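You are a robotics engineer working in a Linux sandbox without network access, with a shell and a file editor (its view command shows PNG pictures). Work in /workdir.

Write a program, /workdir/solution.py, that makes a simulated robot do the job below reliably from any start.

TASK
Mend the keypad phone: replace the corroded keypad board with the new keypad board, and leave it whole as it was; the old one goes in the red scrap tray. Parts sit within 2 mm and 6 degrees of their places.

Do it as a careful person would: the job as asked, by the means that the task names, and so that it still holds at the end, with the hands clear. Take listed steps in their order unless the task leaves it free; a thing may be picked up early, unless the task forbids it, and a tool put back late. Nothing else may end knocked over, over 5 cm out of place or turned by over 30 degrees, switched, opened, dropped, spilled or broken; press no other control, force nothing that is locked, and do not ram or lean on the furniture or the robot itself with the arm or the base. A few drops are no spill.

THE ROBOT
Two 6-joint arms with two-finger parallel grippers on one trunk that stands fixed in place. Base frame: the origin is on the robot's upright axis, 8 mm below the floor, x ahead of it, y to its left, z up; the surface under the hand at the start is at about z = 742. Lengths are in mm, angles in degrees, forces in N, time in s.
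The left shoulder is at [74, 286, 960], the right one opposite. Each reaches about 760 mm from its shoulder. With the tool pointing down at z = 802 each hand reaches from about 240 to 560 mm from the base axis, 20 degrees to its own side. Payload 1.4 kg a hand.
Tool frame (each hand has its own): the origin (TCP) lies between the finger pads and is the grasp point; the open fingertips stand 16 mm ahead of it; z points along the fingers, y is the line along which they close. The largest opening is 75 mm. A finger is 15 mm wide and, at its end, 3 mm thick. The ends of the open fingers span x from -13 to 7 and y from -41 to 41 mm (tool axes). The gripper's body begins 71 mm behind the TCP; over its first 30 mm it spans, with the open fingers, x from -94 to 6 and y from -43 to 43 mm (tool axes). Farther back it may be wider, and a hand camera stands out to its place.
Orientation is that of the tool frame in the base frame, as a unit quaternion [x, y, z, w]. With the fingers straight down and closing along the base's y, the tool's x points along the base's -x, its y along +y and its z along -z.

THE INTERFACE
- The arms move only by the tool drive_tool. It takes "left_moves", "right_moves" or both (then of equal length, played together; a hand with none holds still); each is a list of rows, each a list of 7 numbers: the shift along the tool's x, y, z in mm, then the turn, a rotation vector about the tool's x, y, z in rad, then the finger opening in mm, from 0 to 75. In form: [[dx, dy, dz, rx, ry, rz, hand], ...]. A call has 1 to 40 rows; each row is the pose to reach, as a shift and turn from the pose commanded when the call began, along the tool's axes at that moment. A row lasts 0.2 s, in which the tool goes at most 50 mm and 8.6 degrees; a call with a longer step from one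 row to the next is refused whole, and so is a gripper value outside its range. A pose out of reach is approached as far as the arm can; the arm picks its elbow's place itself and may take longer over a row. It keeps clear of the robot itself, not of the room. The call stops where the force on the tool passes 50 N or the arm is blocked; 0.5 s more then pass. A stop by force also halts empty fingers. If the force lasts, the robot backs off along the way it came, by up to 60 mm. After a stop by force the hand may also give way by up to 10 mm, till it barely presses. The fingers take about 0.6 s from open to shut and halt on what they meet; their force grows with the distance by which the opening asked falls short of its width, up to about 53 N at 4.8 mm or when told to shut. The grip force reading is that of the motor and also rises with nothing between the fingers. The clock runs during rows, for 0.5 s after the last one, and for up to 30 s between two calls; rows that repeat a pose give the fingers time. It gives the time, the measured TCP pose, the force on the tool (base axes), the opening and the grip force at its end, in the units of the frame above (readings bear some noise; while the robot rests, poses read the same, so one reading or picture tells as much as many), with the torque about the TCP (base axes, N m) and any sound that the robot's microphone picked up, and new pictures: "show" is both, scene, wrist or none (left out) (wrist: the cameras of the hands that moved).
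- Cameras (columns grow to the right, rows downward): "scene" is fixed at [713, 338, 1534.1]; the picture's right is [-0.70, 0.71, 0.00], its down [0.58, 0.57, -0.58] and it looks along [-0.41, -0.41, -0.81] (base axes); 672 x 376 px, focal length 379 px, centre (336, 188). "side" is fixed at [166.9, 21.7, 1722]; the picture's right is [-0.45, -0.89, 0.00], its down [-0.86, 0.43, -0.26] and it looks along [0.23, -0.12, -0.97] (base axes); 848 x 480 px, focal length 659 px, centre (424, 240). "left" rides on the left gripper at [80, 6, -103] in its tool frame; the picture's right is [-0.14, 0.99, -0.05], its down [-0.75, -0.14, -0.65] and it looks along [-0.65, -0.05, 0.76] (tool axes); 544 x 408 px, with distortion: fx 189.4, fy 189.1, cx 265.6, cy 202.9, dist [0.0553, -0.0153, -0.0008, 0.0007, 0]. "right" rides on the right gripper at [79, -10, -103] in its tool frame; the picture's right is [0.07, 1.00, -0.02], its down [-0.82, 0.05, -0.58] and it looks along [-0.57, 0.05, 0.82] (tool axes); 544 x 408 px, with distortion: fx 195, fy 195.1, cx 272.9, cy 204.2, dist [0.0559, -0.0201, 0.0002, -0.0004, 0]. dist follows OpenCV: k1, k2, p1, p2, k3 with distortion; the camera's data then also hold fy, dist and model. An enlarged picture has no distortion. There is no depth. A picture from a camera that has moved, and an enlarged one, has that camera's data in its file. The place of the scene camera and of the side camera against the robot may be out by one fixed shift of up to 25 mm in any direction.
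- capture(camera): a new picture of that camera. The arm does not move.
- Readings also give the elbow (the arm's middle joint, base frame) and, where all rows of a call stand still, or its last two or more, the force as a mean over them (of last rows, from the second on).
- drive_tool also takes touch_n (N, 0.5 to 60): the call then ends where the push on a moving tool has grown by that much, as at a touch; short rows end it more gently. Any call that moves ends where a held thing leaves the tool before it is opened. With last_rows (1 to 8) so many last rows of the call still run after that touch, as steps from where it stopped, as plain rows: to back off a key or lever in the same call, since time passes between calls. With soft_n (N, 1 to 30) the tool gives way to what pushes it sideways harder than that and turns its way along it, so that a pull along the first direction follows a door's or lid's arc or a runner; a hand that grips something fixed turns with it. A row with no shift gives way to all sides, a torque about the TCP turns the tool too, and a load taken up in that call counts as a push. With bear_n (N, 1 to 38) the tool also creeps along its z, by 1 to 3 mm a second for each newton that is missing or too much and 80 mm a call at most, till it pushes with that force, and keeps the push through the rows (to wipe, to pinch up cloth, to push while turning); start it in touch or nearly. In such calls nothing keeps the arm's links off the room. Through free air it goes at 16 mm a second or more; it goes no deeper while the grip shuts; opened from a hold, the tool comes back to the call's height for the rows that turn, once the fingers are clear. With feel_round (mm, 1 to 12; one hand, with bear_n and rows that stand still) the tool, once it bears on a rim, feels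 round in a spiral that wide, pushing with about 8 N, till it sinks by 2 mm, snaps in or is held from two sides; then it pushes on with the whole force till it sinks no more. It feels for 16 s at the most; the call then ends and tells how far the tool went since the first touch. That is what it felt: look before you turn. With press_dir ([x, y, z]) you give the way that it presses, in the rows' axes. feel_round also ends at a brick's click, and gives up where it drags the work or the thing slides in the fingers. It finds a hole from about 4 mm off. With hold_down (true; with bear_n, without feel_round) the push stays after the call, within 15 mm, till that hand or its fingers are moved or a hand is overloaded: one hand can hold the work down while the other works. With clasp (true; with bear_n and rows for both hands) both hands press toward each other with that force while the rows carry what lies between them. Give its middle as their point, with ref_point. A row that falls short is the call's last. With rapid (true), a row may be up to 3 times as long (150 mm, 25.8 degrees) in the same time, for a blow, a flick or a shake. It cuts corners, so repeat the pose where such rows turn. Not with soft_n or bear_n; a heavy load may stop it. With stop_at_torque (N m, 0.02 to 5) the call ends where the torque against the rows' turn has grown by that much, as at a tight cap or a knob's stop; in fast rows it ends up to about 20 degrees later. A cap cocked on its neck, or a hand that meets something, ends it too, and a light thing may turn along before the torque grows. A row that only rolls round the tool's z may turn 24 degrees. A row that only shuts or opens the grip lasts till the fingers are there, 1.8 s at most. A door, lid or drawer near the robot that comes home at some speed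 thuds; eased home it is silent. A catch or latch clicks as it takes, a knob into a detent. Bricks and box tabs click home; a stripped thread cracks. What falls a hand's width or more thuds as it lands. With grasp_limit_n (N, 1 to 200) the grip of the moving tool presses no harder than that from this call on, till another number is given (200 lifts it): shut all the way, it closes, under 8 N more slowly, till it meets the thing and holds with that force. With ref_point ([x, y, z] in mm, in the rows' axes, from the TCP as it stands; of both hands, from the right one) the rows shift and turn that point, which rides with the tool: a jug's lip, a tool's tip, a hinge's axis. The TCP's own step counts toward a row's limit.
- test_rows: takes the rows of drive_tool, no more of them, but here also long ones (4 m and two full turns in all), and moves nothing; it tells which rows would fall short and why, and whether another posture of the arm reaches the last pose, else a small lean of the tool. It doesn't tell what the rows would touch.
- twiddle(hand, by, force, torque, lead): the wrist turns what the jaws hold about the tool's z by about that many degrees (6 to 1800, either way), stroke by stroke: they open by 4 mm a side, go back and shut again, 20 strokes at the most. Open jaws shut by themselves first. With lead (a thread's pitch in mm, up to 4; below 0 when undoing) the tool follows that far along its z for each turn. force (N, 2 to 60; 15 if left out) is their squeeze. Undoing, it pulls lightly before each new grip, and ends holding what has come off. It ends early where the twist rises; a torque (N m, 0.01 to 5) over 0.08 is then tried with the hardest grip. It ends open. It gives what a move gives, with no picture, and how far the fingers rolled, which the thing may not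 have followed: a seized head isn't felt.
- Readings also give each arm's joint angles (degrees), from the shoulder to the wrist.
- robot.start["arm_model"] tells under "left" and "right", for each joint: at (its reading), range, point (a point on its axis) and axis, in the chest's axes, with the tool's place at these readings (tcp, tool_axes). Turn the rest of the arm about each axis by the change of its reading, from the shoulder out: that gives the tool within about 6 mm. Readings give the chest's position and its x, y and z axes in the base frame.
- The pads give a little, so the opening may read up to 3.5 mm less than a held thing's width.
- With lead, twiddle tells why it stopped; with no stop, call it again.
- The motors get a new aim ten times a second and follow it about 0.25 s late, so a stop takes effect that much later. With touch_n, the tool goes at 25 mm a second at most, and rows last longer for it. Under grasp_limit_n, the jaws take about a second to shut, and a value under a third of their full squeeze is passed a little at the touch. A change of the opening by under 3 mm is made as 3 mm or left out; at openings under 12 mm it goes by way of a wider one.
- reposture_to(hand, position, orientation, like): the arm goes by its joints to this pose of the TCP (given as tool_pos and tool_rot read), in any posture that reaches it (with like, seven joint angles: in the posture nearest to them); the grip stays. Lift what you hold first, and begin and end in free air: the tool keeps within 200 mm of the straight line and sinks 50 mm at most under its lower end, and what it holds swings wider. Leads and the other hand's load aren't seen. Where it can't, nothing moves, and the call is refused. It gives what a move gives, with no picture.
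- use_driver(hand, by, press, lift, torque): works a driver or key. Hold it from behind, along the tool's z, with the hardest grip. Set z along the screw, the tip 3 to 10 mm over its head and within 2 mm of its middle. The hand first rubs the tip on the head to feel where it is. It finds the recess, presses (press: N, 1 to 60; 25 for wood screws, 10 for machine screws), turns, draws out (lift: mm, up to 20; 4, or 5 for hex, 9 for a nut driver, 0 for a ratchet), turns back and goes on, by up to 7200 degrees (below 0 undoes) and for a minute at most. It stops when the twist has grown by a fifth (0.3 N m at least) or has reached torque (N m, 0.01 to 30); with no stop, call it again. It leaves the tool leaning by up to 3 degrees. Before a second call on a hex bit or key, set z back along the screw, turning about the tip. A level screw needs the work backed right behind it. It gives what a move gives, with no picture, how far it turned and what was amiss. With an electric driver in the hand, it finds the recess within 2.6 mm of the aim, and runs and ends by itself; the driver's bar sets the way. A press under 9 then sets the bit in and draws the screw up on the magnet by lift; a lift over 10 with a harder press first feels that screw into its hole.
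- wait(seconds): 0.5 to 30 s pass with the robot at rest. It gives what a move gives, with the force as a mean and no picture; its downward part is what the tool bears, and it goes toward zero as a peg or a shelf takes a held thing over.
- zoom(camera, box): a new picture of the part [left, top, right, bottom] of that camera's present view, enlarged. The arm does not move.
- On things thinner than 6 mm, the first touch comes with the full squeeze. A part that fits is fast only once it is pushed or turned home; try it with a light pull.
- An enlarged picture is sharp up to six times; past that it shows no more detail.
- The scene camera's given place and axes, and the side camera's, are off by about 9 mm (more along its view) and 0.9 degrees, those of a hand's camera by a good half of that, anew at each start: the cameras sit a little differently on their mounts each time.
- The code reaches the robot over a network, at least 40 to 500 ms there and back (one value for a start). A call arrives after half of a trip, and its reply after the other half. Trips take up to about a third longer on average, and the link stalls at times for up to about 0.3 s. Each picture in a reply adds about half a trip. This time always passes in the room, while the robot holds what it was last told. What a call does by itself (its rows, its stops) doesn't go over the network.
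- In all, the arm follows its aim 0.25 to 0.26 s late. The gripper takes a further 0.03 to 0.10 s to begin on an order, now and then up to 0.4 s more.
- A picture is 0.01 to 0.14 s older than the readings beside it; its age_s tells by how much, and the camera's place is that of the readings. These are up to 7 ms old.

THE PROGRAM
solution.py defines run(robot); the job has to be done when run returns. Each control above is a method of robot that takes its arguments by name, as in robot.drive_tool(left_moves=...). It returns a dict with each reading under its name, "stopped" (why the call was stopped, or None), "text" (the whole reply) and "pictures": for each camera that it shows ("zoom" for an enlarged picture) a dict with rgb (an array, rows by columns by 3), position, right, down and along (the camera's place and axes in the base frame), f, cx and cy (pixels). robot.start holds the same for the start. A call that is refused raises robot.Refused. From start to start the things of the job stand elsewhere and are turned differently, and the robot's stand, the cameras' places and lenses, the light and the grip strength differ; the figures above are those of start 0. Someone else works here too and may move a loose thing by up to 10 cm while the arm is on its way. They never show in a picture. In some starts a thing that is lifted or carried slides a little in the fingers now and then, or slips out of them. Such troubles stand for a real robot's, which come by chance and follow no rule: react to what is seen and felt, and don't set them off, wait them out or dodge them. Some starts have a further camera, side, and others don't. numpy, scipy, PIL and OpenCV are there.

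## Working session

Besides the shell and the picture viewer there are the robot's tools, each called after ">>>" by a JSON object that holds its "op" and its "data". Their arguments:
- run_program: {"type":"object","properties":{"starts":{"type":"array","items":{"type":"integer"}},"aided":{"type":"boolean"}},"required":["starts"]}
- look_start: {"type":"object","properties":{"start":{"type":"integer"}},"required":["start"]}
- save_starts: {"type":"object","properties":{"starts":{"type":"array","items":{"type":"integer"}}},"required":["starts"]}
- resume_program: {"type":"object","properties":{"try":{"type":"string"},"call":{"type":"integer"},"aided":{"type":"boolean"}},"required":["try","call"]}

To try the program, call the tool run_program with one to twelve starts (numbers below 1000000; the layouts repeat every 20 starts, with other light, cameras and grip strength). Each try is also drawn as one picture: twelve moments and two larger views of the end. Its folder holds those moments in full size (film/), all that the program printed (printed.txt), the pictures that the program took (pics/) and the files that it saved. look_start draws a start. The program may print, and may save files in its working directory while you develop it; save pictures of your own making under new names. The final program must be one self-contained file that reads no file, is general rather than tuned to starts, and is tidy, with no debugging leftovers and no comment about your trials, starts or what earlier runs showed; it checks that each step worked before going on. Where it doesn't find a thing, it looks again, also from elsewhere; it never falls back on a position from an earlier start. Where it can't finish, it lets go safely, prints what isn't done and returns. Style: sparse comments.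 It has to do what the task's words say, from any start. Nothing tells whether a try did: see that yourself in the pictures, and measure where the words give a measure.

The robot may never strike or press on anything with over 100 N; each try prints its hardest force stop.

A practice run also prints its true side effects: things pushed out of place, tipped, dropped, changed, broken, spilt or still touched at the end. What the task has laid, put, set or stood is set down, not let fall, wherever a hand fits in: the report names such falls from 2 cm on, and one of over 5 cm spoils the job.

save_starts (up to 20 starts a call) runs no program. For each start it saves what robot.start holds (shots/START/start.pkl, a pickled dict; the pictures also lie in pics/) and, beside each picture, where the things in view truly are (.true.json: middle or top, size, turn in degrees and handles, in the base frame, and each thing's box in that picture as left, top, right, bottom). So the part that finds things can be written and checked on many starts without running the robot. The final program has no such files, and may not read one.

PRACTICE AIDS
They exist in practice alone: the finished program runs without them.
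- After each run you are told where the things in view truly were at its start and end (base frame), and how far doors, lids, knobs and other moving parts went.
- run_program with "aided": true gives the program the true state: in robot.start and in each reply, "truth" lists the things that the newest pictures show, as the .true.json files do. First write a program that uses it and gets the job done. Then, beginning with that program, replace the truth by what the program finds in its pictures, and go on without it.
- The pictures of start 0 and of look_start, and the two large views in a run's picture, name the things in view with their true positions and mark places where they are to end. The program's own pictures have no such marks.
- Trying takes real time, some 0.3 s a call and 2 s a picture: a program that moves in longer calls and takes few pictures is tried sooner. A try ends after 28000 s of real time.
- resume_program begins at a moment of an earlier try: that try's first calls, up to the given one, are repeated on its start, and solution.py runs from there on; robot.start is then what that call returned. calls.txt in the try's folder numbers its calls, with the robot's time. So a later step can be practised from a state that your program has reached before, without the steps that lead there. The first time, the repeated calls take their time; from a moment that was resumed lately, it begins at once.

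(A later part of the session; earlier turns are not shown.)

```bash
cd /workdir && cat src/d_hand.py src/e_eyes.py
```

```text
# ---------------------------------------------------------------- the arms

DOWN = pose(turn=(0, 180, 0))
FINGERTIP = np.array([7.0, 0, 16])
FINGER_HULL = np.array([(8.5, -1, 17.5), (8.5, 4.5, 17.5), (-7, -1, 17.5), (-7, 4.5, 17.5),
                        (9, -1, -55), (9, 27, -55), (-70, -1, -55), (-70, 27, -55)])
BODY = (-94, -50, -80), (6, 50, -66)
CAMERA = corners((68, -18, -130), (105, 18, -92))
WRIST = np.array([-44.0, 0, -240])
SHELF = (168, 855)  # front and top of the robot's own platform
JOINTS = [0, 1, 3, 4, 5, 6]
STIFFNESS = np.array([80, 80, 80, 10, 10, 10]) * 1000.0  # N mm / rad
# Swinging the command to and fro across each joint's friction lets the joint creep to the middle.
SHAKE = np.radians([0.5, 1.4, -0.9, 0.6, 0.8, 0.8])
FADE = np.linspace(1.4, 0.3, 14)


def grasp_pose(tip, lean=0, flip=0):
    """The tool's pose over a thing, with the lowest corner of the fingertips at the height tip."""
    return flat(yaw=flip) @ pose((0.12 * lean - 6, 0, tip), (0, -lean, 0)) @ DOWN @ pose(-FINGERTIP)


class Chain:
    def __init__(self, start, name):
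        model, axes, origin = start["arm_model"][name], np.array(start["chest axes"]), np.array(start["chest position"])
        self.q0 = np.radians(model["at"])[JOINTS]
        self.points = np.array(model["point"])[JOINTS] @ axes + origin
        self.axes = np.array(model["axis"])[JOINTS] @ axes
        self.axes /= np.linalg.norm(self.axes, axis=1, keepdims=True)
        self.tool = pose(np.array(model["tcp"]) @ axes + origin)
        self.tool[:3, :3] = Rotation.from_matrix((np.array(model["tool_axes"]) @ axes).T).as_matrix()
        self.limits = np.array(model["range"], float)[JOINTS]
        self.limits[2, 0] = 32  # the elbow stays bent

    def forward(self, q):
        T, points, axes = np.eye(4), [], []
        for point, axis, angle in zip(self.points, self.axes, np.degrees(q - self.q0)):
            points.append(apply(T, point))
            axes.append(T[:3, :3] @ axis)
            turn = pose(turn=axis * angle)
            turn[:3, 3] = point - turn[:3, :3] @ point
            T = T @ turn
        T = T @ self.tool
        return T, np.hstack([np.cross(axes, T[:3, 3] - points), axes]).T

    def inverse(self, T, q):
        for _ in range(20):
            now, J = self.forward(q)
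            step = np.linalg.lstsq(J, np.r_[T[:3, 3] - now[:3, 3], rotvec(T @ inv(now))], rcond=None)[0]
            size = np.abs(step).max()
            q = q + step * 0.5 / max(size, 0.5)
            if size < 1e-4:
                return q
        raise Trouble("a pose is out of reach")

    def bearing(self, T):
        """The direction from the shoulder to the tool, and the tool's heading against it."""
        x, y = T[:2, 3] - self.points[0, :2]
        direction = np.degrees(np.arctan2(y, x))
        return direction, wrap(yaw_of(T @ DOWN) - direction)


class Hand:
    """aim is the reading at which the arm would settle; offsets turn read joint angles into true ones."""

    def __init__(self, robot, name):
        self.robot, self.name, self.side = robot, name, 1 if name == "left" else -1
        self.chain = Chain(robot.start, name)
        self.q, self.offsets = self.chain.q0, np.zeros(6)
        self.note(robot.start)
        self.aim, self.opening = self.reading, 75
        self.lens = Picture(robot.start["pictures"][name])
        self.eye = inv(self.reading) @ self.lens.pose
        self.held = self.grip = None
        self.scale = 1.0
        self.load, self.unloaded = 0, self.aim
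        self.parked = False

    def note(self, reply):
        self.reading = pose(reply[self.name + "_tool_pos"])
        self.reading[:3, :3] = Rotation.from_quat(reply[self.name + "_tool_rot"]).as_matrix()
        self.q = self.chain.inverse(self.reading, np.radians(reply[self.name + "_joint angles"])[JOINTS])
        self.width = reply[self.name + "_gripper_width"]
        self.heard = str(reply.get("heard") or "")

    @property
    def tool(self):
        return self.chain.forward(self.q + self.offsets)[0]

    @property
    def camera(self):
        return self.tool @ self.eye

    def anchor(self, tool):
        self.offsets = self.chain.inverse(tool, self.q) - self.q

    def reaches(self, T, margin=6):
        direction, heading = self.chain.bearing(T)
        outline = apply(T, np.vstack([CAMERA, corners(*BODY), FINGERTIP]))
        on_shelf = np.all(outline[:, ::2] < SHELF, axis=1).any()
        at_pedestal = np.linalg.norm(outline[:, :2] - self.chain.points[0, :2], axis=1).min() < 70
        if on_shelf or at_pedestal or abs(heading) > 135 or np.linalg.norm(apply(T, WRIST) - self.chain.points[1]) > 530:
            return False
        try:
            q = np.degrees(self.chain.inverse(T, np.radians([direction, 25, 100, 55, 90, -heading])) - self.offsets)
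        except Trouble:
            return False
        return bool(np.all((q > self.chain.limits[:, 0] + margin) & (q < self.chain.limits[:, 1] - margin)))

    def send(self, poses, **options):
        heard = ""
        for i in range(0, len(poses), 40):
            steps = [inv(self.aim) @ T for T in poses[i:i + 40]]
            rows = [[float(v) for v in (*D[:3, 3], *rotvec(D), self.opening)] for D in steps]
            try:
                reply = self.robot.drive_tool(**{self.name + "_moves": rows}, **options)
            except self.robot.Refused as refusal:
                raise Trouble(f"a move was refused: {refusal}") from refusal
            self.note(reply)
            self.heard = heard = heard + self.heard
            if reply["stopped"]:
                self.aim, self.load = self.reading, 0
                raise Trouble(f"the {self.name} arm stopped: {reply['stopped']}")
            self.aim = poses[i + len(rows) - 1]

    def path(self, A, B, step):
        """A straight path that turns the way round that the wrist allows."""
        yaws = [sum(self.chain.bearing(T)) for T in (A, B)]
        first, last = (inv(flat(*T[:3, 3], yaw)) @ T for T, yaw in zip((A, B), yaws))
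        tilt, shift = gap(first, last), B[:3, 3] - A[:3, 3]
        n = int(max(np.linalg.norm(shift) / step, (abs(yaws[1] - yaws[0]) + np.linalg.norm(tilt)) / min(step, 5))) + 1
        ease = [t * t * (3 - 2 * t) for t in np.arange(1, n + 1) / n]
        return [flat(*(A[:3, 3] + t * shift), yaws[0] + t * (yaws[1] - yaws[0])) @ nudged(first, t * tilt) for t in ease]

    def go(self, *targets, step=25, settle=False, shake=False, touching=False):
        """Moves the tool through true poses. Returns how far it stays above its aim."""
        q = self.chain.inverse(self.aim, self.q) + self.offsets
        joints = []
        for A, B in zip((self.chain.forward(q)[0], *targets), targets):
            for T in self.path(A, B, step):
                q = self.chain.inverse(T, q)
                joints.append(q - self.offsets)
        swing = [FADE[0] * shake] * len(joints)
        if settle or shake:
            swing += [*FADE, 0]
            joints += joints[-1:] * (len(FADE) + 1)
        self.parked = False
        self.send([self.chain.forward(q + SHAKE * a * (-1) ** i)[0] for i, (q, a) in enumerate(zip(joints[::-1], swing[::-1]))][::-1])
        short = self.reading[2, 3] - self.aim[2, 3]
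        miss = gap(self.aim, self.reading)
        if not touching and np.linalg.norm(miss[:3]) > 15:
            self.aim = self.reading
        elif not touching and (settle or shake):
            self.aim = nudged(self.aim, 0.5 * miss)
        return short

    def bear(self, force):
        """Presses straight down on what the fingertips touch, by winding up the soft joints."""
        if not self.load:
            self.unloaded = self.aim
        q = self.chain.inverse(self.unloaded, self.q)
        give = self.chain.forward(q + self.offsets)[1][2] / STIFFNESS
        forces = [*np.linspace(self.load, force, int(abs(force - self.load) / 2) + 2), force]
        self.load = force
        self.send([self.chain.forward(q - f * give)[0] for f in forces])

    def fingers(self, opening, **options):
        self.opening = min(opening, 75)
        self.send([self.aim] * 2, **options)

    def masked(self, pic):
        pic.pose = self.camera
        for side in (1, -1):
            pic.hide(apply(inv(self.eye), (FINGER_HULL + (0, self.width / 2, 0)) * (1, side, 1)))
        pic.hide(apply(inv(self.eye), corners(*BODY)))
        return pic

    def wide_view(self):
        pic = self.masked(Picture(self.robot.capture(camera=self.name)["pictures"][self.name]))
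        if self.held:
            pic.hide(apply(inv(self.eye) @ self.grip, corners(self.held.lo - 3, self.held.hi + 3)))
        return pic

    def zoom(self, points):
        """An enlarged picture of these points in the room."""
        size = np.array([self.lens.w, self.lens.h])
        uv = np.clip(self.lens.project(apply(inv(self.camera), points)), 0, size)
        half = size * np.clip((np.ptp(uv, axis=0) / size).max(), 0.18, 1) / 2
        middle = np.clip((uv.min(0) + uv.max(0)) / 2, half, size - half)
        box = [int(round(v)) for v in (*(middle - half), *(middle + half))]
        return Picture(self.robot.zoom(camera=self.name, box=box)["pictures"]["zoom"])

    def calibrate_eye(self):
        """Finds where the camera truly sits from the outline of the open fingers."""
        pic = self.zoom(apply(self.tool, corners((-25, -55, -15), (20, 55, 25))))
        T, quality = fit(pic, finger_shape(self.opening), inv(self.eye), 14, slack=(10, 10, 10, 0.6, 0.6, 0.6))
        if quality > 0.6:
            self.eye = inv(T)
        return quality > 0.6


# ---------------------------------------------------------------- where things are

PLATE = 8        # thickness of the holder's plate
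SURE = 0.62      # share of edge points that a fit needs
ROOM = (10, 18)  # free margin round a thing: at its ends, and at its sides for the fingers
LEANS = (0, 5, -5, 10, -10, 15, -15, 20, -20, 25, 30, 35)


class Bench:
    def __init__(self, robot):
        self.robot = robot
        self.hands = [Hand(robot, "left"), Hand(robot, "right")]
        self.holder = Thing("phone holder", holder_shape(), (170, 100, 0))
        self.cover = Thing("front cover", cover_shape(), (118, 52, 18.1), ORANGE, (0, 6.55), 4, 22, 45)
        self.keypad = Thing("keypad", keypad_shape(), (44, 38, 6.5), DARK, (-23, 3.4), 3, 8, 6)
        riders = [self.keypad, Thing("display", display_shape(), (39, 35, 6), DARK, (22.4, 3.4), 3, 8, 8),
                  Thing("earpiece", earpiece_shape(), (8, 16, 6), GOLD, (50.1, 3.4), 3, 8, 8)]
        self.frame = Thing("mid frame", frame_shape(), (112, 44, 3.4), GREY, (0, 12.3), -2, 10, 18, riders)
        self.old = Thing("corroded board", board_shape(OLIVE), (108, 42, 3.2), OLIVE, (0, 9), -1.3, 13, 18)
        self.new = Thing("new board", board_shape(GREEN, True), (108, 42, 3.2), GREEN, (0, 9), -1.3, 13, 18)
        self.tray = Thing("scrap tray", tray_shape(), (154, 96, 24), RED)
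        self.rest = Thing("board rest", [], (115, 100, 8))
        self.parts = [self.cover, self.frame, self.old, self.new]
        self.table = 740.0  # a rough figure until the holder has been seen
        self.views = []
        self.sightings = []
        self.last_picture = None

    def seat(self, part):
        base = self.frame.pose if part in self.frame.riders else self.holder.pose
        return base @ scaled(part.seat, self.hands[0].scale)

    def local(self, T):
        return (inv(self.holder.pose) @ T)[:3, 3]

    # -------- getting about

    def other(self, hand):
        return self.hands[hand is self.hands[0]]

    def nearer_first(self, place):
        return sorted(self.hands, key=lambda hand: -hand.side * place[1, 3])

    def park(self, hand):
        if not hand.parked:
            self.travel(hand, flat(250, 400 * hand.side, self.table + 190) @ DOWN, alone=False)
            hand.parked = True

    def travel(self, hand, target, alone=True, settle=False):
        """Rises, crosses in front of the leaflet that stands behind the phone, and comes down on the target."""
        if alone:
            self.park(self.other(hand))
        lowest = self.table + 80
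        if hand.held:
            lowest = self.carry_height(hand.held) + (target[2, 3] - (target @ hand.grip)[2, 3])
        ends = [raised(T, max(0, lowest - T[2, 3])) for T in (hand.tool, target)]
        way = []
        if apart(*ends) > 25 or np.abs(gap(*ends)[3:]).max() > 12:
            way = [ends[0], *(self.drawn_back(T) for T in ends if apart(*ends) > 60), ends[1]]
        hand.go(*way, target, step=18 if hand.held else 30, settle=settle)

    def carry_height(self, part):
        return self.table + (45 if part is self.cover else 35)

    def drawn_back(self, T):
        if self.holder.pose is None:
            return T
        return pose(-max(0, self.local(T)[0] - 40) * self.holder.pose[:3, 0]) @ T

    def least_lean(self, place):
        """Near the leaflet the hand has to lean back from it."""
        x, y, _ = self.local(place)
        return min((x - 60) / 2.2, 30) if abs(y) < 320 else min(LEANS)

    def lookout(self, hand, place, height=170):
        """Takes the hand to where it overlooks a place, if it can."""
        if self.holder.pose is None:
            T = flat(270, place[1, 3], self.table + 200)
        else:
            T = self.drawn_back(flat(*place[:2, 3], self.table + height, yaw_of(self.holder.pose)))
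        T[:2, 3] = np.clip(T[:2, 3], (255, -480), (480, 480))
        lean = next((lean for lean in LEANS if hand.reaches(T @ grasp_pose(0, lean))), None)
        if lean is not None:
            self.travel(hand, T @ grasp_pose(0, lean))
            hand.note(self.robot.wait(seconds=0.5))
        return lean is not None

    # -------- looking

    def picture(self, hand, things, margin):
        points = np.vstack([apply(T, corners(thing.lo - (margin, margin, 0), thing.hi + (margin, margin, 0))) for thing, T in things])
        return hand.masked(hand.zoom(points))

    def measure(self, hand, pic, thing, guess, reach, **options):
        def to_camera(T):
            return scaled(inv(hand.camera) @ T, 1 / hand.scale)

        T = to_camera(guess)
        above = [p for p in self.parts if p is not thing and p.pose is not None and (thing is self.holder or p is hand.held)]
        boxes = [(to_camera(p.pose), p.lo - 1, p.hi + (1, 1, 7 if p.riders else 0)) for p in above]
        if thing.riders:
            T, _ = fit(pic, thing.with_riders(), T, reach, boxes)
            boxes += [(T @ r.seat, r.lo, r.hi) for r in thing.riders]
            reach = 0
        T, quality = fit(pic, thing.shape, T, reach, boxes, **options)
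        T = hand.camera @ scaled(T, hand.scale)
        if thing is self.tray and abs(T[2, 3] - self.table) < 40:
            ray = T[:3, 3] - hand.camera[:3, 3]
            T = levelled(pose(ray * (self.table - T[2, 3]) / ray[2]) @ T)
        return T, quality

    def locate(self, hand, pic, thing, reaches):
        """The pose of a thing that is near where it was thought to be, or None."""
        likely = []
        for reach in reaches:
            T, quality = self.measure(hand, pic, thing, thing.pose, reach)
            if quality > SURE:
                return T
            if quality > 0.35 and np.abs(gap(thing.pose, T)).max() < 3:
                likely.append(T)
        return likely[0] if likely else None

    def track(self, hand, pic, thing, reaches=(4, 14)):
        T = self.locate(hand, pic, thing, reaches)
        thing.lost = T is None
        if not thing.lost:
            thing.pose = T
        return not thing.lost

    def look(self, hand, thing=None, anchoring=True):
        """One picture for what the hand holds, the hand's own place over the holder, and one more thing."""
        if hand.held:
            hand.held.pose = hand.tool @ hand.grip
        at_holder = anchoring and apart(hand.tool, self.holder.pose) < 80
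        subjects = [t for t in (hand.held, self.holder if at_holder else None, thing) if t]
        pic = self.last_picture = self.picture(hand, [(t, t.pose) for t in subjects], 5 if at_holder else 14)
        if hand.held:
            if not self.track(hand, pic, hand.held):
                raise Trouble(f"the {hand.held.name} isn't seen in the hand")
            hand.grip = inv(hand.tool) @ hand.held.pose
        if at_holder:
            self.anchor(hand, pic)
        return thing is None or self.track(hand, pic, thing)

    def anchor(self, hand, pic):
        T = self.locate(hand, pic, self.holder, (4, 25, 12))
        if T is None:
            raise Trouble("the holder isn't seen")
        hand.anchor(self.holder.pose @ inv(T) @ hand.tool)
        if hand.held:
            hand.held.pose = hand.tool @ hand.grip

    def on_bench(self, T):
        """False for the drawings on the leaflet and the like."""
        if not self.sightings:
            return tilt_of(T) < 20 and abs(T[2, 3] - self.table - 10) < 45
        x, y, z = self.local(T)
        return tilt_of(T) < 25 and abs(z) < 28 and (x < 135 or abs(y) > 170)

    def spot(self, hand, thing):
        """Looks for a thing in the whole of the hand's view."""
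        view = hand.wide_view()
        self.views.append(view)
        for blob in filter(self.on_bench, blobs(view, thing, self.table)):
            pic = self.picture(hand, [(thing, blob)], 25)
            blob = blob @ flat(yaw=180 * (abs(wrap(yaw_of(blob) - yaw_of(hand.tool @ DOWN))) > 90))
            flips = (0,) if thing is self.tray else (0, 180)
            T, quality = max((self.measure(hand, pic, thing, blob @ flat(yaw=flip), 14) for flip in flips), key=lambda m: m[1])
            if thing in (self.old, self.new) and looks_corroded(pic, T) != (thing is self.old):
                continue
            if quality > SURE and self.on_bench(T) and (thing is not self.tray or apart(T, self.holder.pose) > 80):
                thing.pose, thing.lost = T, False
                return True
        return False

    def search(self, thing):
        def places():
            row = flat(350) if self.holder.pose is None else self.holder.pose
            last = row if thing.pose is None else thing.pose
            if thing.pose is not None:
                yield last
            for camera in ("scene", "side"):
                if camera in self.robot.start["pictures"]:
                    yield from blobs(Picture(self.robot.capture(camera=camera)["pictures"][camera]), thing, self.table)[:2]
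            yield from sorted((row @ flat(x, y) for x in (30, -70) for y in range(-360, 361, 120)), key=lambda T: apart(T, last))

        for place in places():
            hand = self.nearer_first(place)[0]
            if self.lookout(hand, place) and self.spot(hand, thing):
                return
        raise Trouble(f"the {thing.name} isn't found")

    def bare_table(self):
        """A test of points for having had the table's colour when they were last seen."""
        cell, xs, ys = 5, np.arange(-250, 120, 5), np.arange(-520, 520, 5)
        points = apply(self.holder.pose, grid(xs, ys, [-PLATE])).reshape(len(ys), len(xs), 3)
        beside = (np.abs(xs) < 70) & (np.abs(np.abs(ys) - 200) < 130)[:, None]
        bare = np.zeros(beside.shape, bool)
        for view in self.views[-12:]:
            colour, shown = view.colours(points)
            colour = colour[..., :3]
            if (shown & beside).sum() > 400:
                bare[shown] = np.ptp(colour[shown] - np.median(colour[shown & beside], axis=0), axis=1) < 0.2

        def test(P):
            i, j = np.rint((apply(inv(self.holder.pose), P)[:, :2] - (xs[0], ys[0])) / cell).astype(int).T
            return bare[j, i].mean() > 0.95

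        return test

    def spots(self, part, near, yaws=(0,)):
        """Places where the part and the fingers round it would meet only the table, the nearest first."""
        bare = self.bare_table()
        half = part.hi[:2] + ROOM
        patch = grid(np.linspace(-half[0], half[0], 15), np.linspace(-half[1], half[1], 9), [0])
        others = [t for t in (self.holder, self.tray, self.rest, *self.parts) if t is not part and t.pose is not None]
        places = [self.holder.pose @ flat(x, y, -PLATE) for x in range(-140, 31, 15) for y in range(-405, 406, 15)]
        for place, yaw in product(sorted(places, key=lambda T: apart(T, near)), yaws):
            P = apply(place @ flat(yaw=yaw), patch)
            if bare(P) and not any(np.all(np.abs(apply(inv(t.pose), P)[:, :2]) < t.hi[:2] + 8, axis=1).any() for t in others):
                yield place @ flat(yaw=yaw)

    # -------- first survey

    def upright(self, hand):
        """The smallest lean at which the hand can work on the phone, or None."""
        return next((a for a in LEANS if all(hand.reaches(self.holder.pose @ grasp_pose(z, a)) for z in (0, 60))), None)

    def touch_plate(self, hand, lean):
        """The scale of the phone follows from a picture taken with the fingertips on the holder's plate."""
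        for depth in (4, 8, 12, 16):
            if hand.go(self.holder.pose @ grasp_pose(-depth, lean), step=8, settle=True, touching=True) > 2.5:
                break
        self.look(hand)
        tips = apply(inv(self.holder.pose) @ hand.tool, FINGERTIP + [(0, y, 0) for y in (-39, 39)])
        eye = self.local(hand.camera)[2]
        scale = hand.scale * (eye - tips[:, 2].min()) / eye
        if not 0.88 < scale < 1.12:
            raise Trouble("the holder's plate isn't felt where it is seen")
        hand.scale = scale
        self.anchor(hand, self.last_picture)

    def remember(self, hand):
        self.sightings.append((hand, hand.q, scaled(inv(hand.camera) @ self.holder.pose, 1 / hand.scale)))

    def reconcile(self):
        """The holder's pose and the joint offsets that agree best with all sightings."""
        def misfit(x):
            out = [x[4:] / np.radians(2.5)]
            for hand, q, seen in self.sightings:
                tool = hand.chain.forward(q + x[4:].reshape(2, 6)[self.hands.index(hand)])[0]
                out.append(gap(flat(*x[:4]), tool @ hand.eye @ scaled(seen, hand.scale)) / (2, 2, 2, 0.7, 0.7, 0.7))
            return np.concatenate(out)

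        x = least_squares(misfit, np.r_[self.holder.pose[:3, 3], yaw_of(self.holder.pose), np.zeros(12)], x_scale="jac").x
        self.holder.pose, self.table = flat(*x[:4]), x[2] - PLATE
        self.cover.pose = self.seat(self.cover)
        for hand, offsets in zip(self.hands, x[4:].reshape(2, 6)):
            hand.offsets = offsets

    def calibrate(self, hand):
        hand.opening = 75
        for x, y in ((-20, 130), (-20, 200), (-60, 40), (-60, 280)):
            if self.lookout(hand, self.holder.pose @ flat(x, y * hand.side)) and hand.calibrate_eye() and self.spot(hand, self.cover):
                break
        else:
            raise Trouble(f"the {hand.name} camera doesn't show the fingers and the phone")
        self.holder.pose = self.cover.pose @ inv(self.cover.seat)
        self.remember(hand)
        self.reconcile()
        lean = self.upright(hand)
        if lean is not None:
            self.travel(hand, self.holder.pose @ grasp_pose(55, lean), settle=True)
            self.look(hand)
            self.remember(hand)
            hand.go(self.holder.pose @ grasp_pose(40, lean), settle=True)
            self.touch_plate(hand, lean)
            self.remember(hand)
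            hand.go(self.holder.pose @ grasp_pose(55, lean))
            self.reconcile()

    def survey(self):
        self.sightings = []
        for hand in self.hands:
            self.park(hand)
        self.search(self.cover)
        self.holder.pose = levelled(self.cover.pose) @ inv(self.cover.seat)
        first, second = self.nearer_first(self.holder.pose)
        self.calibrate(first)
        second.scale = first.scale
        self.calibrate(second)
        self.views = []
        for hand in (second, first):
            thing = self.tray if hand.side > 0 else self.new
            if not (self.lookout(hand, self.holder.pose @ flat(-40, 220 * hand.side)) and self.spot(hand, thing)):
                self.search(thing)
        self.rest.pose = levelled(self.new.pose)
        for part in (self.frame, self.old):
            part.pose = self.seat(part)
```

```bash
cd /workdir && cat dev.py ed.py lp.py drop.py; ls
```

```text
# ---- development hooks (not in the final program)
import pickle, traceback, time
np.set_printoptions(precision=1, suppress=True, linewidth=170)
_N=[0]; _CLK=[0]; _FITS=[]
def _p(T): return f"({T[0,3]:.1f},{T[1,3]:.1f},{T[2,3]:.1f} y{yaw_of(T):.1f} t{tilt_of(T):.1f})"
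def _draw(pic,shape,T,boxes):
    if not hasattr(pic,'im'): _N[0]+=1; pic.n=_N[0]; pic.im=cv2.resize(pic.rgb[...,::-1],None,fx=1.5,fy=1.5,interpolation=cv2.INTER_CUBIC); pic.fits=[]
    e=Edges(pic,shape,T,boxes)
    if len(e.P):
        e.match(3); r=e.misfit(T)
        for uv,a,w in zip(e.uv,r,e.weight):
            cv2.circle(pic.im,tuple(np.rint(((uv+.5)*1.5-.5)*16).astype(int).tolist()),16,(0,255,0) if abs(a)<1.2 and w>0 else (255,0,255),-1,cv2.LINE_AA,4)
    cv2.imwrite(f'v{pic.n:03d}.jpg',pic.im)
_fit=fit
def fit(pic,shape,T,reach,boxes=(),**k):
    R,q=_fit(pic,shape,T,reach,boxes,**k); _draw(pic,shape,R,boxes)
    pic.fits.append((shape.astype('f'),T,reach,list(boxes),k,R,q))
    pickle.dump(dict(rgb=cv2.imencode('.jpg',pic.rgb,[1,97,cv2.IMWRITE_JPEG_SAMPLING_FACTOR,cv2.IMWRITE_JPEG_SAMPLING_FACTOR_444])[1],f=pic.f,c=pic.c,hidden=cv2.imencode('.png',pic.hidden)[1],fits=pic.fits,pose=pic.pose),open(f'v{pic.n:03d}.pkl','wb'))
    return R,q
def _wrap(cls,name,before=None,after=None):
    f=getattr(cls,name)
    def g(self,*a,**k):
        if before: before(self,*a,**k)
        r=f(self,*a,**k)
        if after: after(self,r,*a,**k)
        return r
    setattr(cls,name,g)
def _note(self,r,reply):
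    _CLK[0]=reply['clock']; self.F=np.array(reply[self.name+'_force']); self.M=np.array(reply[self.name+'_wrist_torque'])
    if reply.get('heard') or reply.get('stopped'): print('   !!',round(_CLK[0]),self.name,reply.get('heard'),reply.get('stopped'),self.F)
_wrap(Hand,'note',after=_note)
_wrap(Hand,'go',after=lambda s,r,*t,**k: print('    go',s.name[0],_p(t[-1]@DOWN),'err',s.tool[:3,3]-t[-1][:3,3],gap(t[-1],s.tool)[3:],'short %.1f'%r,'F',s.F,''.join(x[:2] for x in k if k[x] is True),'e%d'%np.degrees(s.q[2])))
_wrap(Hand,'fingers',after=lambda s,r,o,**k: print('   fingers',round(o,1),s.width))
_wrap(Hand,'calibrate_eye',after=lambda s,r: print('  eye',s.name,r,s.eye[:3,3]))
_wrap(Bench,'measure',after=lambda s,r,h,pic,t,g,reach,**k: print('   v%03d'%pic.n,h.name[0],t.name,'r',reach,'q %.2f'%r[1],gap(g,r[0]),_p(r[0])))
def _look(s,r,h,t=None,**k):
    t=t or h.held
    if t and t is not s.tray and apart(t.pose,s.holder.pose)<30: print('     in holder',t.name,gap(s.seat(t),t.pose),np.array(t.off(s.seat(t))))
_wrap(Bench,'look',after=_look)
_wrap(Bench,'touch_plate',after=lambda s,r,h,l: print('  scale',h.name,'%.4f'%h.scale,'lean',l))
_wrap(Bench,'reconcile',after=lambda s,r: print('  holder',_p(s.holder.pose),*[np.degrees(h.offsets) for h in s.hands]))
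def _d(a):
    return _p(a) if isinstance(a,np.ndarray) and a.shape==(4,4) else getattr(a,'name',a if isinstance(a,(int,float)) else '')
for _n in 'search spot pick put_on_table put_in_tray put_in_phone pull_cover press_cover empty_hands take_off scrap install'.split():
    _wrap(Repair,_n,before=lambda s,*a,_n=_n,**k: print('>',_n,*[_d(x) for x in a],'t',round(_CLK[0])))
_wrap(Hand,'bear',after=lambda s,r,f: print('   bear',s.name,f,s.F))
_wrap(Repair,'stance',after=lambda s,r: print('> stance',r[0].name,_p(r[1]@DOWN),None if r[2] is None else _p(r[2]@DOWN)))
_wrap(Repair,'keys_came_along',after=lambda s,r,h: print('> keys',r,'q %.2f'%s.last_picture.fits[-1][-1],gap(s.seat(s.keypad),h.camera@scaled(s.last_picture.fits[-1][-2],h.scale)),'cover',gap(s.seat(s.cover),s.cover.pose)))
_run=run
def run(robot):
    try: _run(robot)
    except Exception: print("CRASH",traceback.format_exc().replace("Traceback","Tb"))
    print('END t',round(_CLK[0]),'cpu',round(time.process_time()))
    print('='*1100)
def sub(f,a,b,n=1):
    f=f if '.' in f else {'a':'src/a_geom.py','b':'src/b_shapes.py','c':'src/c_vision.py','d':'src/d_hand.py','e':'src/e_eyes.py','f':'src/f_job.py'}[f]
    s=open(f).read(); assert s.count(a)==n,(f,s.count(a),a); open(f,'w').write(s.replace(a,b))
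import os; os.system('cat src/*.py > final.py')
from final import *
import pickle, glob
np.set_printoptions(precision=2,suppress=True,linewidth=200)
def load(f):
    d=pickle.load(open(f,'rb')); rgb=cv2.imdecode(d['rgb'],1); R=d['pose']
    pic=Picture(dict(rgb=rgb,f=d['f'][0],fy=d['f'][1],cx=d['c'][0]+.5,cy=d['c'][1]+.5,position=R[:3,3],right=R[:3,0],down=R[:3,1],along=R[:3,2]))
    pic.hidden=cv2.imdecode(d['hidden'],0); return pic,d['fits']

# ---- practice only: let the frame go in mid-carry and see what its parts do
_rng=np.random.default_rng()
def _riders(s,h):
    pic=s.last_picture
    for r in s.frame.riders:
        T,q=s.measure(h,pic,r,s.seat(r),4); print('   RIDER',r.name,'q %.2f'%q,gap(s.seat(r),T))
def _mend(s):
    s.attempt(s.survey); s.attempt(s.take_off,s.cover)
    for k in range(5):
        if s.frame.lost: s.search(s.frame)
        g,_,_=s.route(s.frame,[s.seat(s.frame)]); h=g[0]
        s.attempt(lambda: s.pick(s.frame,*g))
        y=_rng.choice([0,8,20,35,50,70,100])*h.side
        s.travel(h,s.holder.pose@flat(0,y,27)@inv(h.grip))
        print('DROP at',y); s.frame.pose=h.tool@h.grip; h.held=None
        h.fingers(h.width+6); h.fingers(75); h.go(raised(h.tool,25),settle=True)
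        s.frame.pose=raised(s.frame.pose,-15); s.look(h,s.frame)
        if s.frame.lost: s.search(s.frame); s.travel(h,levelled(s.frame.pose)@grasp_pose(45),settle=True); s.look(h,s.frame)
        print('   FRAME v%03d'%s.last_picture.n,_p(inv(s.holder.pose)@s.frame.pose)); _riders(s,h)
Repair.mend=_mend
CM.pkl
F.pkl
P.pkl
TB.pkl
an6.py
an7.py
ba.py
bak
bev.py
dev.py
drop.py
e1.py
e2.py
e3.py
e4.py
e5.py
e6.py
e7.py
e8.py
ed.py
final.py
fm.py
fr.py
frameT.pkl
kin.py
lay.py
lib0.py
lib1.py
lp.py
mk.sh
mont.py
old
pics
rect0.py
runs
sc.py
shots
shp.py
solution.py
src
st.sh
start0
two.py
two2.py
two3.py
two4.py
two5.py
two6.py
view
x0.py
x1.py
x2.py
x3.py
x4.py
x5.py
```

```bash
cd /workdir; grep -n -B32 -A12 "65 N" runs/029_start27/printed.txt | cut -c1-200 | head -90
```

```text
85-   v018 r front cover r 4 q 0.74 [ 0.2  0.1 -0.1  0.2 -0.7  0.1] (348.5,-195.7,748.1 y-11.6 t1.1)
86-   v018 r phone holder r 4 q 0.83 [ 0.1 -0.3  0.1 -0.  -0.  -0.1] (348.2,-195.3,738.9 y-11.5 t0.0)
87-     in holder front cover [ 0.4 -0.3  2.6 -0.5 -0.9 -0.1] [0.6 3.8]
88-    go r (388.5,-203.7,768.1 y-10.9 t0.8) err [ 0.1  0.  -0.5] [ 0.1 -0.1  0.1] short -0.5 F [ 0.3  0.3 -1. ] seto e103
89-   fingers 64.3 64.3
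90-    go r (388.6,-203.5,800.8 y-11.1 t0.7) err [-1.6  0.2 -0.9] [-0.1  0.4 -0.2] short -0.9 F [-1.4 -1.4  0.9] se e102
91-   v019 r phone holder r 4 q 0.56 [ 0.4  0.1 -0.6  0.1  0.2 -0.1] (348.5,-195.0,738.2 y-11.5 t0.2)
92-   v019 r phone holder r 25 q 0.56 [ 0.4  0.1 -0.6  0.1  0.2 -0.1] (348.5,-195.0,738.2 y-11.5 t0.2)
93-   v019 r phone holder r 12 q 0.56 [ 0.4  0.1 -0.6  0.1  0.2 -0.1] (348.5,-195.0,738.2 y-11.5 t0.2)
94-   v019 r front cover r 4 q 0.51 [-0.5  0.2 -0.2 -0.9  1.4  0.2] (348.1,-195.1,747.2 y-11.5 t1.5)
95-   v019 r front cover r 14 q 0.51 [-0.5  0.2 -0.2 -0.9  1.4  0.2] (348.1,-195.1,747.2 y-11.5 t1.5)
96-     in holder front cover [-0.  -0.   1.8 -1.4  0.3 -0.1] [0.1 2.8]
97-Snag: the cover doesn't come loose.
98-> empty_hands t 139
99-> take_off front cover t 142
100-> pull_cover t 142
101-> stance right (41.6,0.0,20.0 y0.0 t0.0) (316.5,-177.1,772.9 y24.4 t55.0)
102-    go r (388.9,-203.4,803.3 y-11.5 t0.0) err [-0.1  0.4 -0.6] [ 0.3 -0.2  0.2] short -0.7 F [-2.6 -0.7 -0.4] se e101
103-   v020 r phone holder r 4 q 0.49 [-0.6  0.7  0.  -0.1 -0.1  0.3] (347.7,-194.2,738.8 y-11.1 t0.1)
104-   v020 r phone holder r 25 q 0.49 [-0.6  0.7  0.  -0.1 -0.1  0.3] (347.7,-194.2,738.8 y-11.1 t0.1)
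105-   v020 r phone holder r 12 q 0.49 [-0.6  0.7  0.  -0.1 -0.1  0.3] (347.7,-194.2,738.8 y-11.1 t0.1)
106-   v020 r front cover r 4 q 0.48 [-0.3 -0.   0.  -0.6  1.  -0.1] (347.8,-195.0,747.2 y-11.6 t2.5)
107-   v020 r front cover r 14 q 0.48 [-0.3 -0.   0.  -0.7  1.  -0.1] (347.8,-195.0,747.2 y-11.6 t2.5)
108-     in holder front cover [-0.3 -0.1  1.8 -2.1  1.4 -0.2] [0.5 4.2]
109-    go r (388.5,-203.4,773.2 y-11.6 t0.0) err [0.3 0.5 0.3] [-0.2 -0.  -0.1] short 0.3 F [-1.2  0.   0.5] se e103
110-   v021 r phone holder r 4 q 0.57 [ 0.5 -0.7 -0.  -0.4 -0.1 -0.1] (348.5,-195.9,738.7 y-11.5 t0.4)
111-   v021 r phone holder r 25 q 0.57 [ 0.5 -0.7 -0.  -0.4 -0.1 -0.1] (348.5,-195.9,738.7 y-11.5 t0.4)
112-   v021 r phone holder r 12 q 0.57 [ 0.5 -0.7 -0.  -0.4 -0.1 -0.1] (348.5,-195.9,738.7 y-11.5 t0.4)
113-   v021 r front cover r 4 q 0.73 [-0.1 -0.3 -0.1  0.2  0.2 -0.1] (347.6,-195.3,747.1 y-11.7 t2.4)
114-     in holder front cover [-0.4 -0.4  1.7 -1.8  1.6 -0.3] [0.9 4.1]
115-    go r (388.4,-203.8,767.1 y-11.7 t0.0) err [ 0.4 -0.7  0.4] [ 0.   0.1 -0. ] short 0.4 F [ 0.2  0.7 -0.6] se e103
116-   fingers 60.0 60.5
117:   !! 158 left None stopped in row 9 (left hand): the force on the tool passed its limit at 65 N (the readings are from after the stop); the commanded pose is now the measured one [-0.1  0.1  1.4]
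118-   bear left 0 [ 0.5 -0.6  0.3]
119-    go l (371.2,-26.3,870.7 y-11.4 t10.0) err [-1.5  2.9  0.4] [-0.7  0.6 -0.4] short 0.3 F [-1.6  2.6  0.2]  e67
120-    go l (250.0,400.0,920.8 y0.0 t0.0) err [-2.6  1.1  8.6] [-2.2  0.4  0.2] short 8.8 F [-0.4 -0.9 -0.9]  e119
121:Snag: the left arm stopped: stopped in row 9 (left hand): the force on the tool passed its limit at 65 N (the readings are from after the stop); the commanded pose is now the measured one.
122-> empty_hands t 170
123-> take_off front cover t 172
124-> pick front cover right 0 0 t 172
125-    go r (348.6,-195.5,803.2 y-11.7 t0.0) err [ 0.   3.1 -1. ] [-0.6  0.  -0. ] short -1.0 F [-2.5 -0.6  0.2] se e112
126-   v022 r phone holder r 4 q 0.99 [-0.5  1.8 -0.1  0.6  0.3  0.1] (348.0,-193.2,738.7 y-11.3 t0.6)
127-   v022 r front cover r 4 q 0.92 [ 0.5  0.3 -0.5  1.1 -1.6  0.1] (348.2,-195.1,746.5 y-11.6 t0.7)
128-     in holder front cover [ 0.1 -0.1  1.2 -0.7 -0.  -0.2] [0.4 1.5]
129-    go r (349.2,-195.3,772.5 y-11.6 t0.0) err [ 1.6  1.4 -0.5] [-0.5 -0.1  0. ] short -0.5 F [0.6 0.2 0.6] se e113
130-   v023 r phone holder r 4 q 0.99 [ 0.2 -0.4  0.  -0.2 -0.1 -0.1] (348.2,-195.5,738.8 y-11.5 t0.2)
131-   v023 r front cover r 4 q 0.91 [ 0.1 -0.1 -0.   0.6 -0.   0. ] (348.2,-195.2,746.5 y-11.6 t0.1)
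132-     in holder front cover [ 0.2 -0.1  1.1 -0.1 -0.  -0.2] [0.4 1.2]
133-    go r (349.2,-195.4,766.5 y-11.6 t0.0) err [ 0.4  0.7 -0.3] [ 0.  -0.1  0.1] short -0.4 F [-1.7 -0.4  0.1] se e114
```

```bash
cd /workdir && grep -n -A24 "^> stance" runs/029_start33/printed.txt | cut -c1-200 | head -50; ls runs/029_start33 | head -8; ls runs/029_start33/film
```

```text
52:> stance left (39.3,0.0,20.0 y0.0 t0.0) (278.8,19.8,779.2 y-46.2 t50.0)
53-    go l (351.9,21.2,806.3 y-7.7 t0.0) err [ 0.6  0.1 -0.1] [ 0.1 -0.  -0.1] short -0.1 F [-0.3  0.3 -0.2] se e80
54-   v014 l phone holder r 4 q 0.99 [ 0.4 -0.8  0.4 -0.4  0.   0.1] (313.2,25.6,744.3 y-7.5 t0.4)
55-   v014 l front cover r 4 q 0.96 [-0.   0.1  0.2  0.   0.2 -0. ] (313.0,26.5,750.4 y-7.7 t0.2)
56-     in holder front cover [-0.   0.1  0.2  0.   0.2 -0. ] [0.1 0.4]
57-    go l (351.9,21.3,776.4 y-7.7 t0.0) err [-0.1  0.1  0.1] [0.1 0.  0.3] short 0.1 F [ 0.2 -0.9  0.6] se e82
58-   v015 l phone holder r 4 q 0.72 [-0.5 -0.4  0.1  0.1 -0.  -0.2] (312.4,26.1,744.0 y-7.9 t0.1)
59-   v015 l front cover r 4 q 0.96 [ 0.1 -0.  -0.1 -0.3 -0.2  0. ] (313.0,26.5,750.3 y-7.6 t0.3)
60-     in holder front cover [ 0.   0.   0.1 -0.3 -0.   0. ] [0.1 0.3]
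61-    go l (352.0,21.3,770.3 y-7.6 t0.0) err [-0.1  0.1  0.6] [-0.2  0.1  0.2] short 0.6 F [-0.7  1.   0. ] se e82
62-   fingers 60.0 60.1
63-    go r (266.9,-8.9,811.2 y-46.2 t50.0) err [-0.2 -0.3 -0.1] [ 0.1 -0.   0.1] short -0.1 F [-1.1 -0.8  1.8] se e160
64-   v016 r phone holder r 4 q 0.96 [ 1.3  1.5  1.  -0.5 -0.7 -0.6] (314.5,27.8,744.9 y-8.3 t0.8)
65-    go r (278.8,19.8,787.2 y-46.2 t50.0) err [ -5.  -10.6   7.4] [ 0.2  0.5 -0.2] short 7.2 F [-0.8 -0.4  1. ] se e155
66-   bear right 0 [-0.7 -0.1  0.9]
67-    go r (279.7,-140.6,875.9 y-7.7 t10.0) err [-3.2 -4.2 -1.3] [-0.1  0.8  0.9] short -1.4 F [-0.5 -0.8 -1.2]  e124
68-    go r (250.0,-400.0,925.9 y0.0 t0.0) err [-2.4 -3.8 -0.4] [-0.  -0.3  0.5] short -0.5 F [-0.9  1.6 -0.7]  e120
69-Snag: the other hand doesn't get over the phone.
70-> empty_hands t 114
71-> take_off front cover t 116
72-> pull_cover t 116
73:> stance left (39.3,0.0,20.0 y0.0 t0.0) (278.8,19.8,779.2 y-46.2 t50.0)
74-    go l (352.0,21.3,806.4 y-7.6 t0.0) err [ 0.4 -0.3 -0.2] [ 0.1 -0.  -0. ] short -0.1 F [ 0.9 -1.2 -0.4] se e80
75-   v017 l phone holder r 4 q 0.99 [ 0.3  0.5 -0.1 -0.   0.   0.1] (313.4,26.9,743.9 y-7.6 t0.0)
76-   v017 l front cover r 4 q 0.96 [-0.  -0.   0.   0.2  0.2 -0. ] (313.0,26.5,750.4 y-7.7 t0.2)
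77-     in holder front cover [-0.   0.   0.2 -0.1  0.2 -0. ] [0.  0.4]
78-    go l (351.9,21.2,776.4 y-7.7 t0.0) err [ 0.1 -0.6 -0.7] [-0.1 -0.1  0.1] short -0.7 F [ 1.4 -1.  -0.5] se e82
79-   v018 l phone holder r 4 q 0.98 [-0.7 -0.6 -0.1  0.1 -0.1  0. ] (312.2,25.9,743.8 y-7.6 t0.1)
80-   v018 l front cover r 4 q 0.96 [ 0.  -0.1 -0.1 -0.2 -0.1 -0. ] (313.0,26.4,750.3 y-7.7 t0.3)
81-     in holder front cover [ 0.  -0.   0.1 -0.3  0.1 -0. ] [0.1 0.3]
82-    go l (352.0,21.2,770.3 y-7.7 t0.0) err [-0.4  0.1 -0.2] [-0.   0.1 -0.1] short -0.2 F [-1.2  1.3  0.2] se e82
83-   fingers 60.0 60.1
84-    go r (266.9,-8.9,811.2 y-46.2 t50.0) err [-2.6 -4.4  2.4] [ 0.2 -0.   0.2] short 2.4 F [-0.1 -1.1  0.3] se e161
85-   v019 r phone holder r 4 q 0.95 [-0.9  0.8  0.3  0.1  0.   0.1] (312.2,27.4,744.2 y-7.5 t0.1)
86-    go r (278.8,19.8,787.2 y-46.2 t50.0) err [-3.1 -8.5  6.9] [ 0.2  0.2 -0.1] short 6.7 F [-1.  -1.   0.9] se e154
87-   bear right 0 [ 0.8 -0.9  0.3]
88-    go r (279.7,-140.6,875.9 y-7.7 t10.0) err [-2.8 -3.8 -2.1] [-0.4  0.3  0.9] short -2.4 F [-0.2 -0.3 -0.9]  e124
89-    go r (250.0,-400.0,925.9 y0.0 t0.0) err [-3.  -1.9 -1.7] [-0.3 -0.2  0.5] short -1.8 F [-1.   1.  -1.3]  e120
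90-Snag: the other hand doesn't get over the phone.
91-> empty_hands t 152
92-> take_off front cover t 154
93-> pull_cover t 154
94:> stance left (39.3,0.0,20.0 y0.0 t0.0) (278.8,19.8,779.2 y-46.2 t50.0)
95-    go l (352.0,21.2,806.4 y-7.7 t0.0) err [-0.3  0.9  0.7] [-0.1  0.  -0.1] short 0.7 F [ 0.2 -1.3 -0.7] se e80
96-   v020 l phone holder r 4 q 0.99 [ 0.7  0.9  0.2  0.   0.1 -0. ] (313.8,27.2,744.1 y-7.7 t0.1)
97-   v020 l front cover r 4 q 0.95 [-0.1  0.1  0.1  0.1  0.1  0. ] (313.0,26.5,750.4 y-7.7 t0.2)
98-     in holder front cover [-0.   0.   0.2 -0.1  0.2 -0. ] [0.  0.4]
99-    go l (351.9,21.3,776.4 y-7.7 t0.0) err [ 0.1 -0.2  0.2] [0.2 0.  0.2] short 0.2 F [-0.6  0.6 -0.1] se e82
100-   v021 l phone holder r 4 q 0.79 [-0.7  0.1 -0.   0.1  0.1  0. ] (312.3,26.7,743.9 y-7.6 t0.1)
101-   v021 l front cover r 4 q 0.96 [ 0.  -0.  -0.  -0.2 -0.1  0. ] (313.0,26.5,750.3 y-7.6 t0.3)
calls.txt
film
film.png
pics
printed.txt
solution.py
v001.jpg
v001.pkl
00_0s.png
01_12s.png
02_38s.png
03_62s.png
04_82s.png
05_111s.png
06_129s.png
07_158s.png
08_186s.png
09_228s.png
10_271s.png
11_314s.png
```

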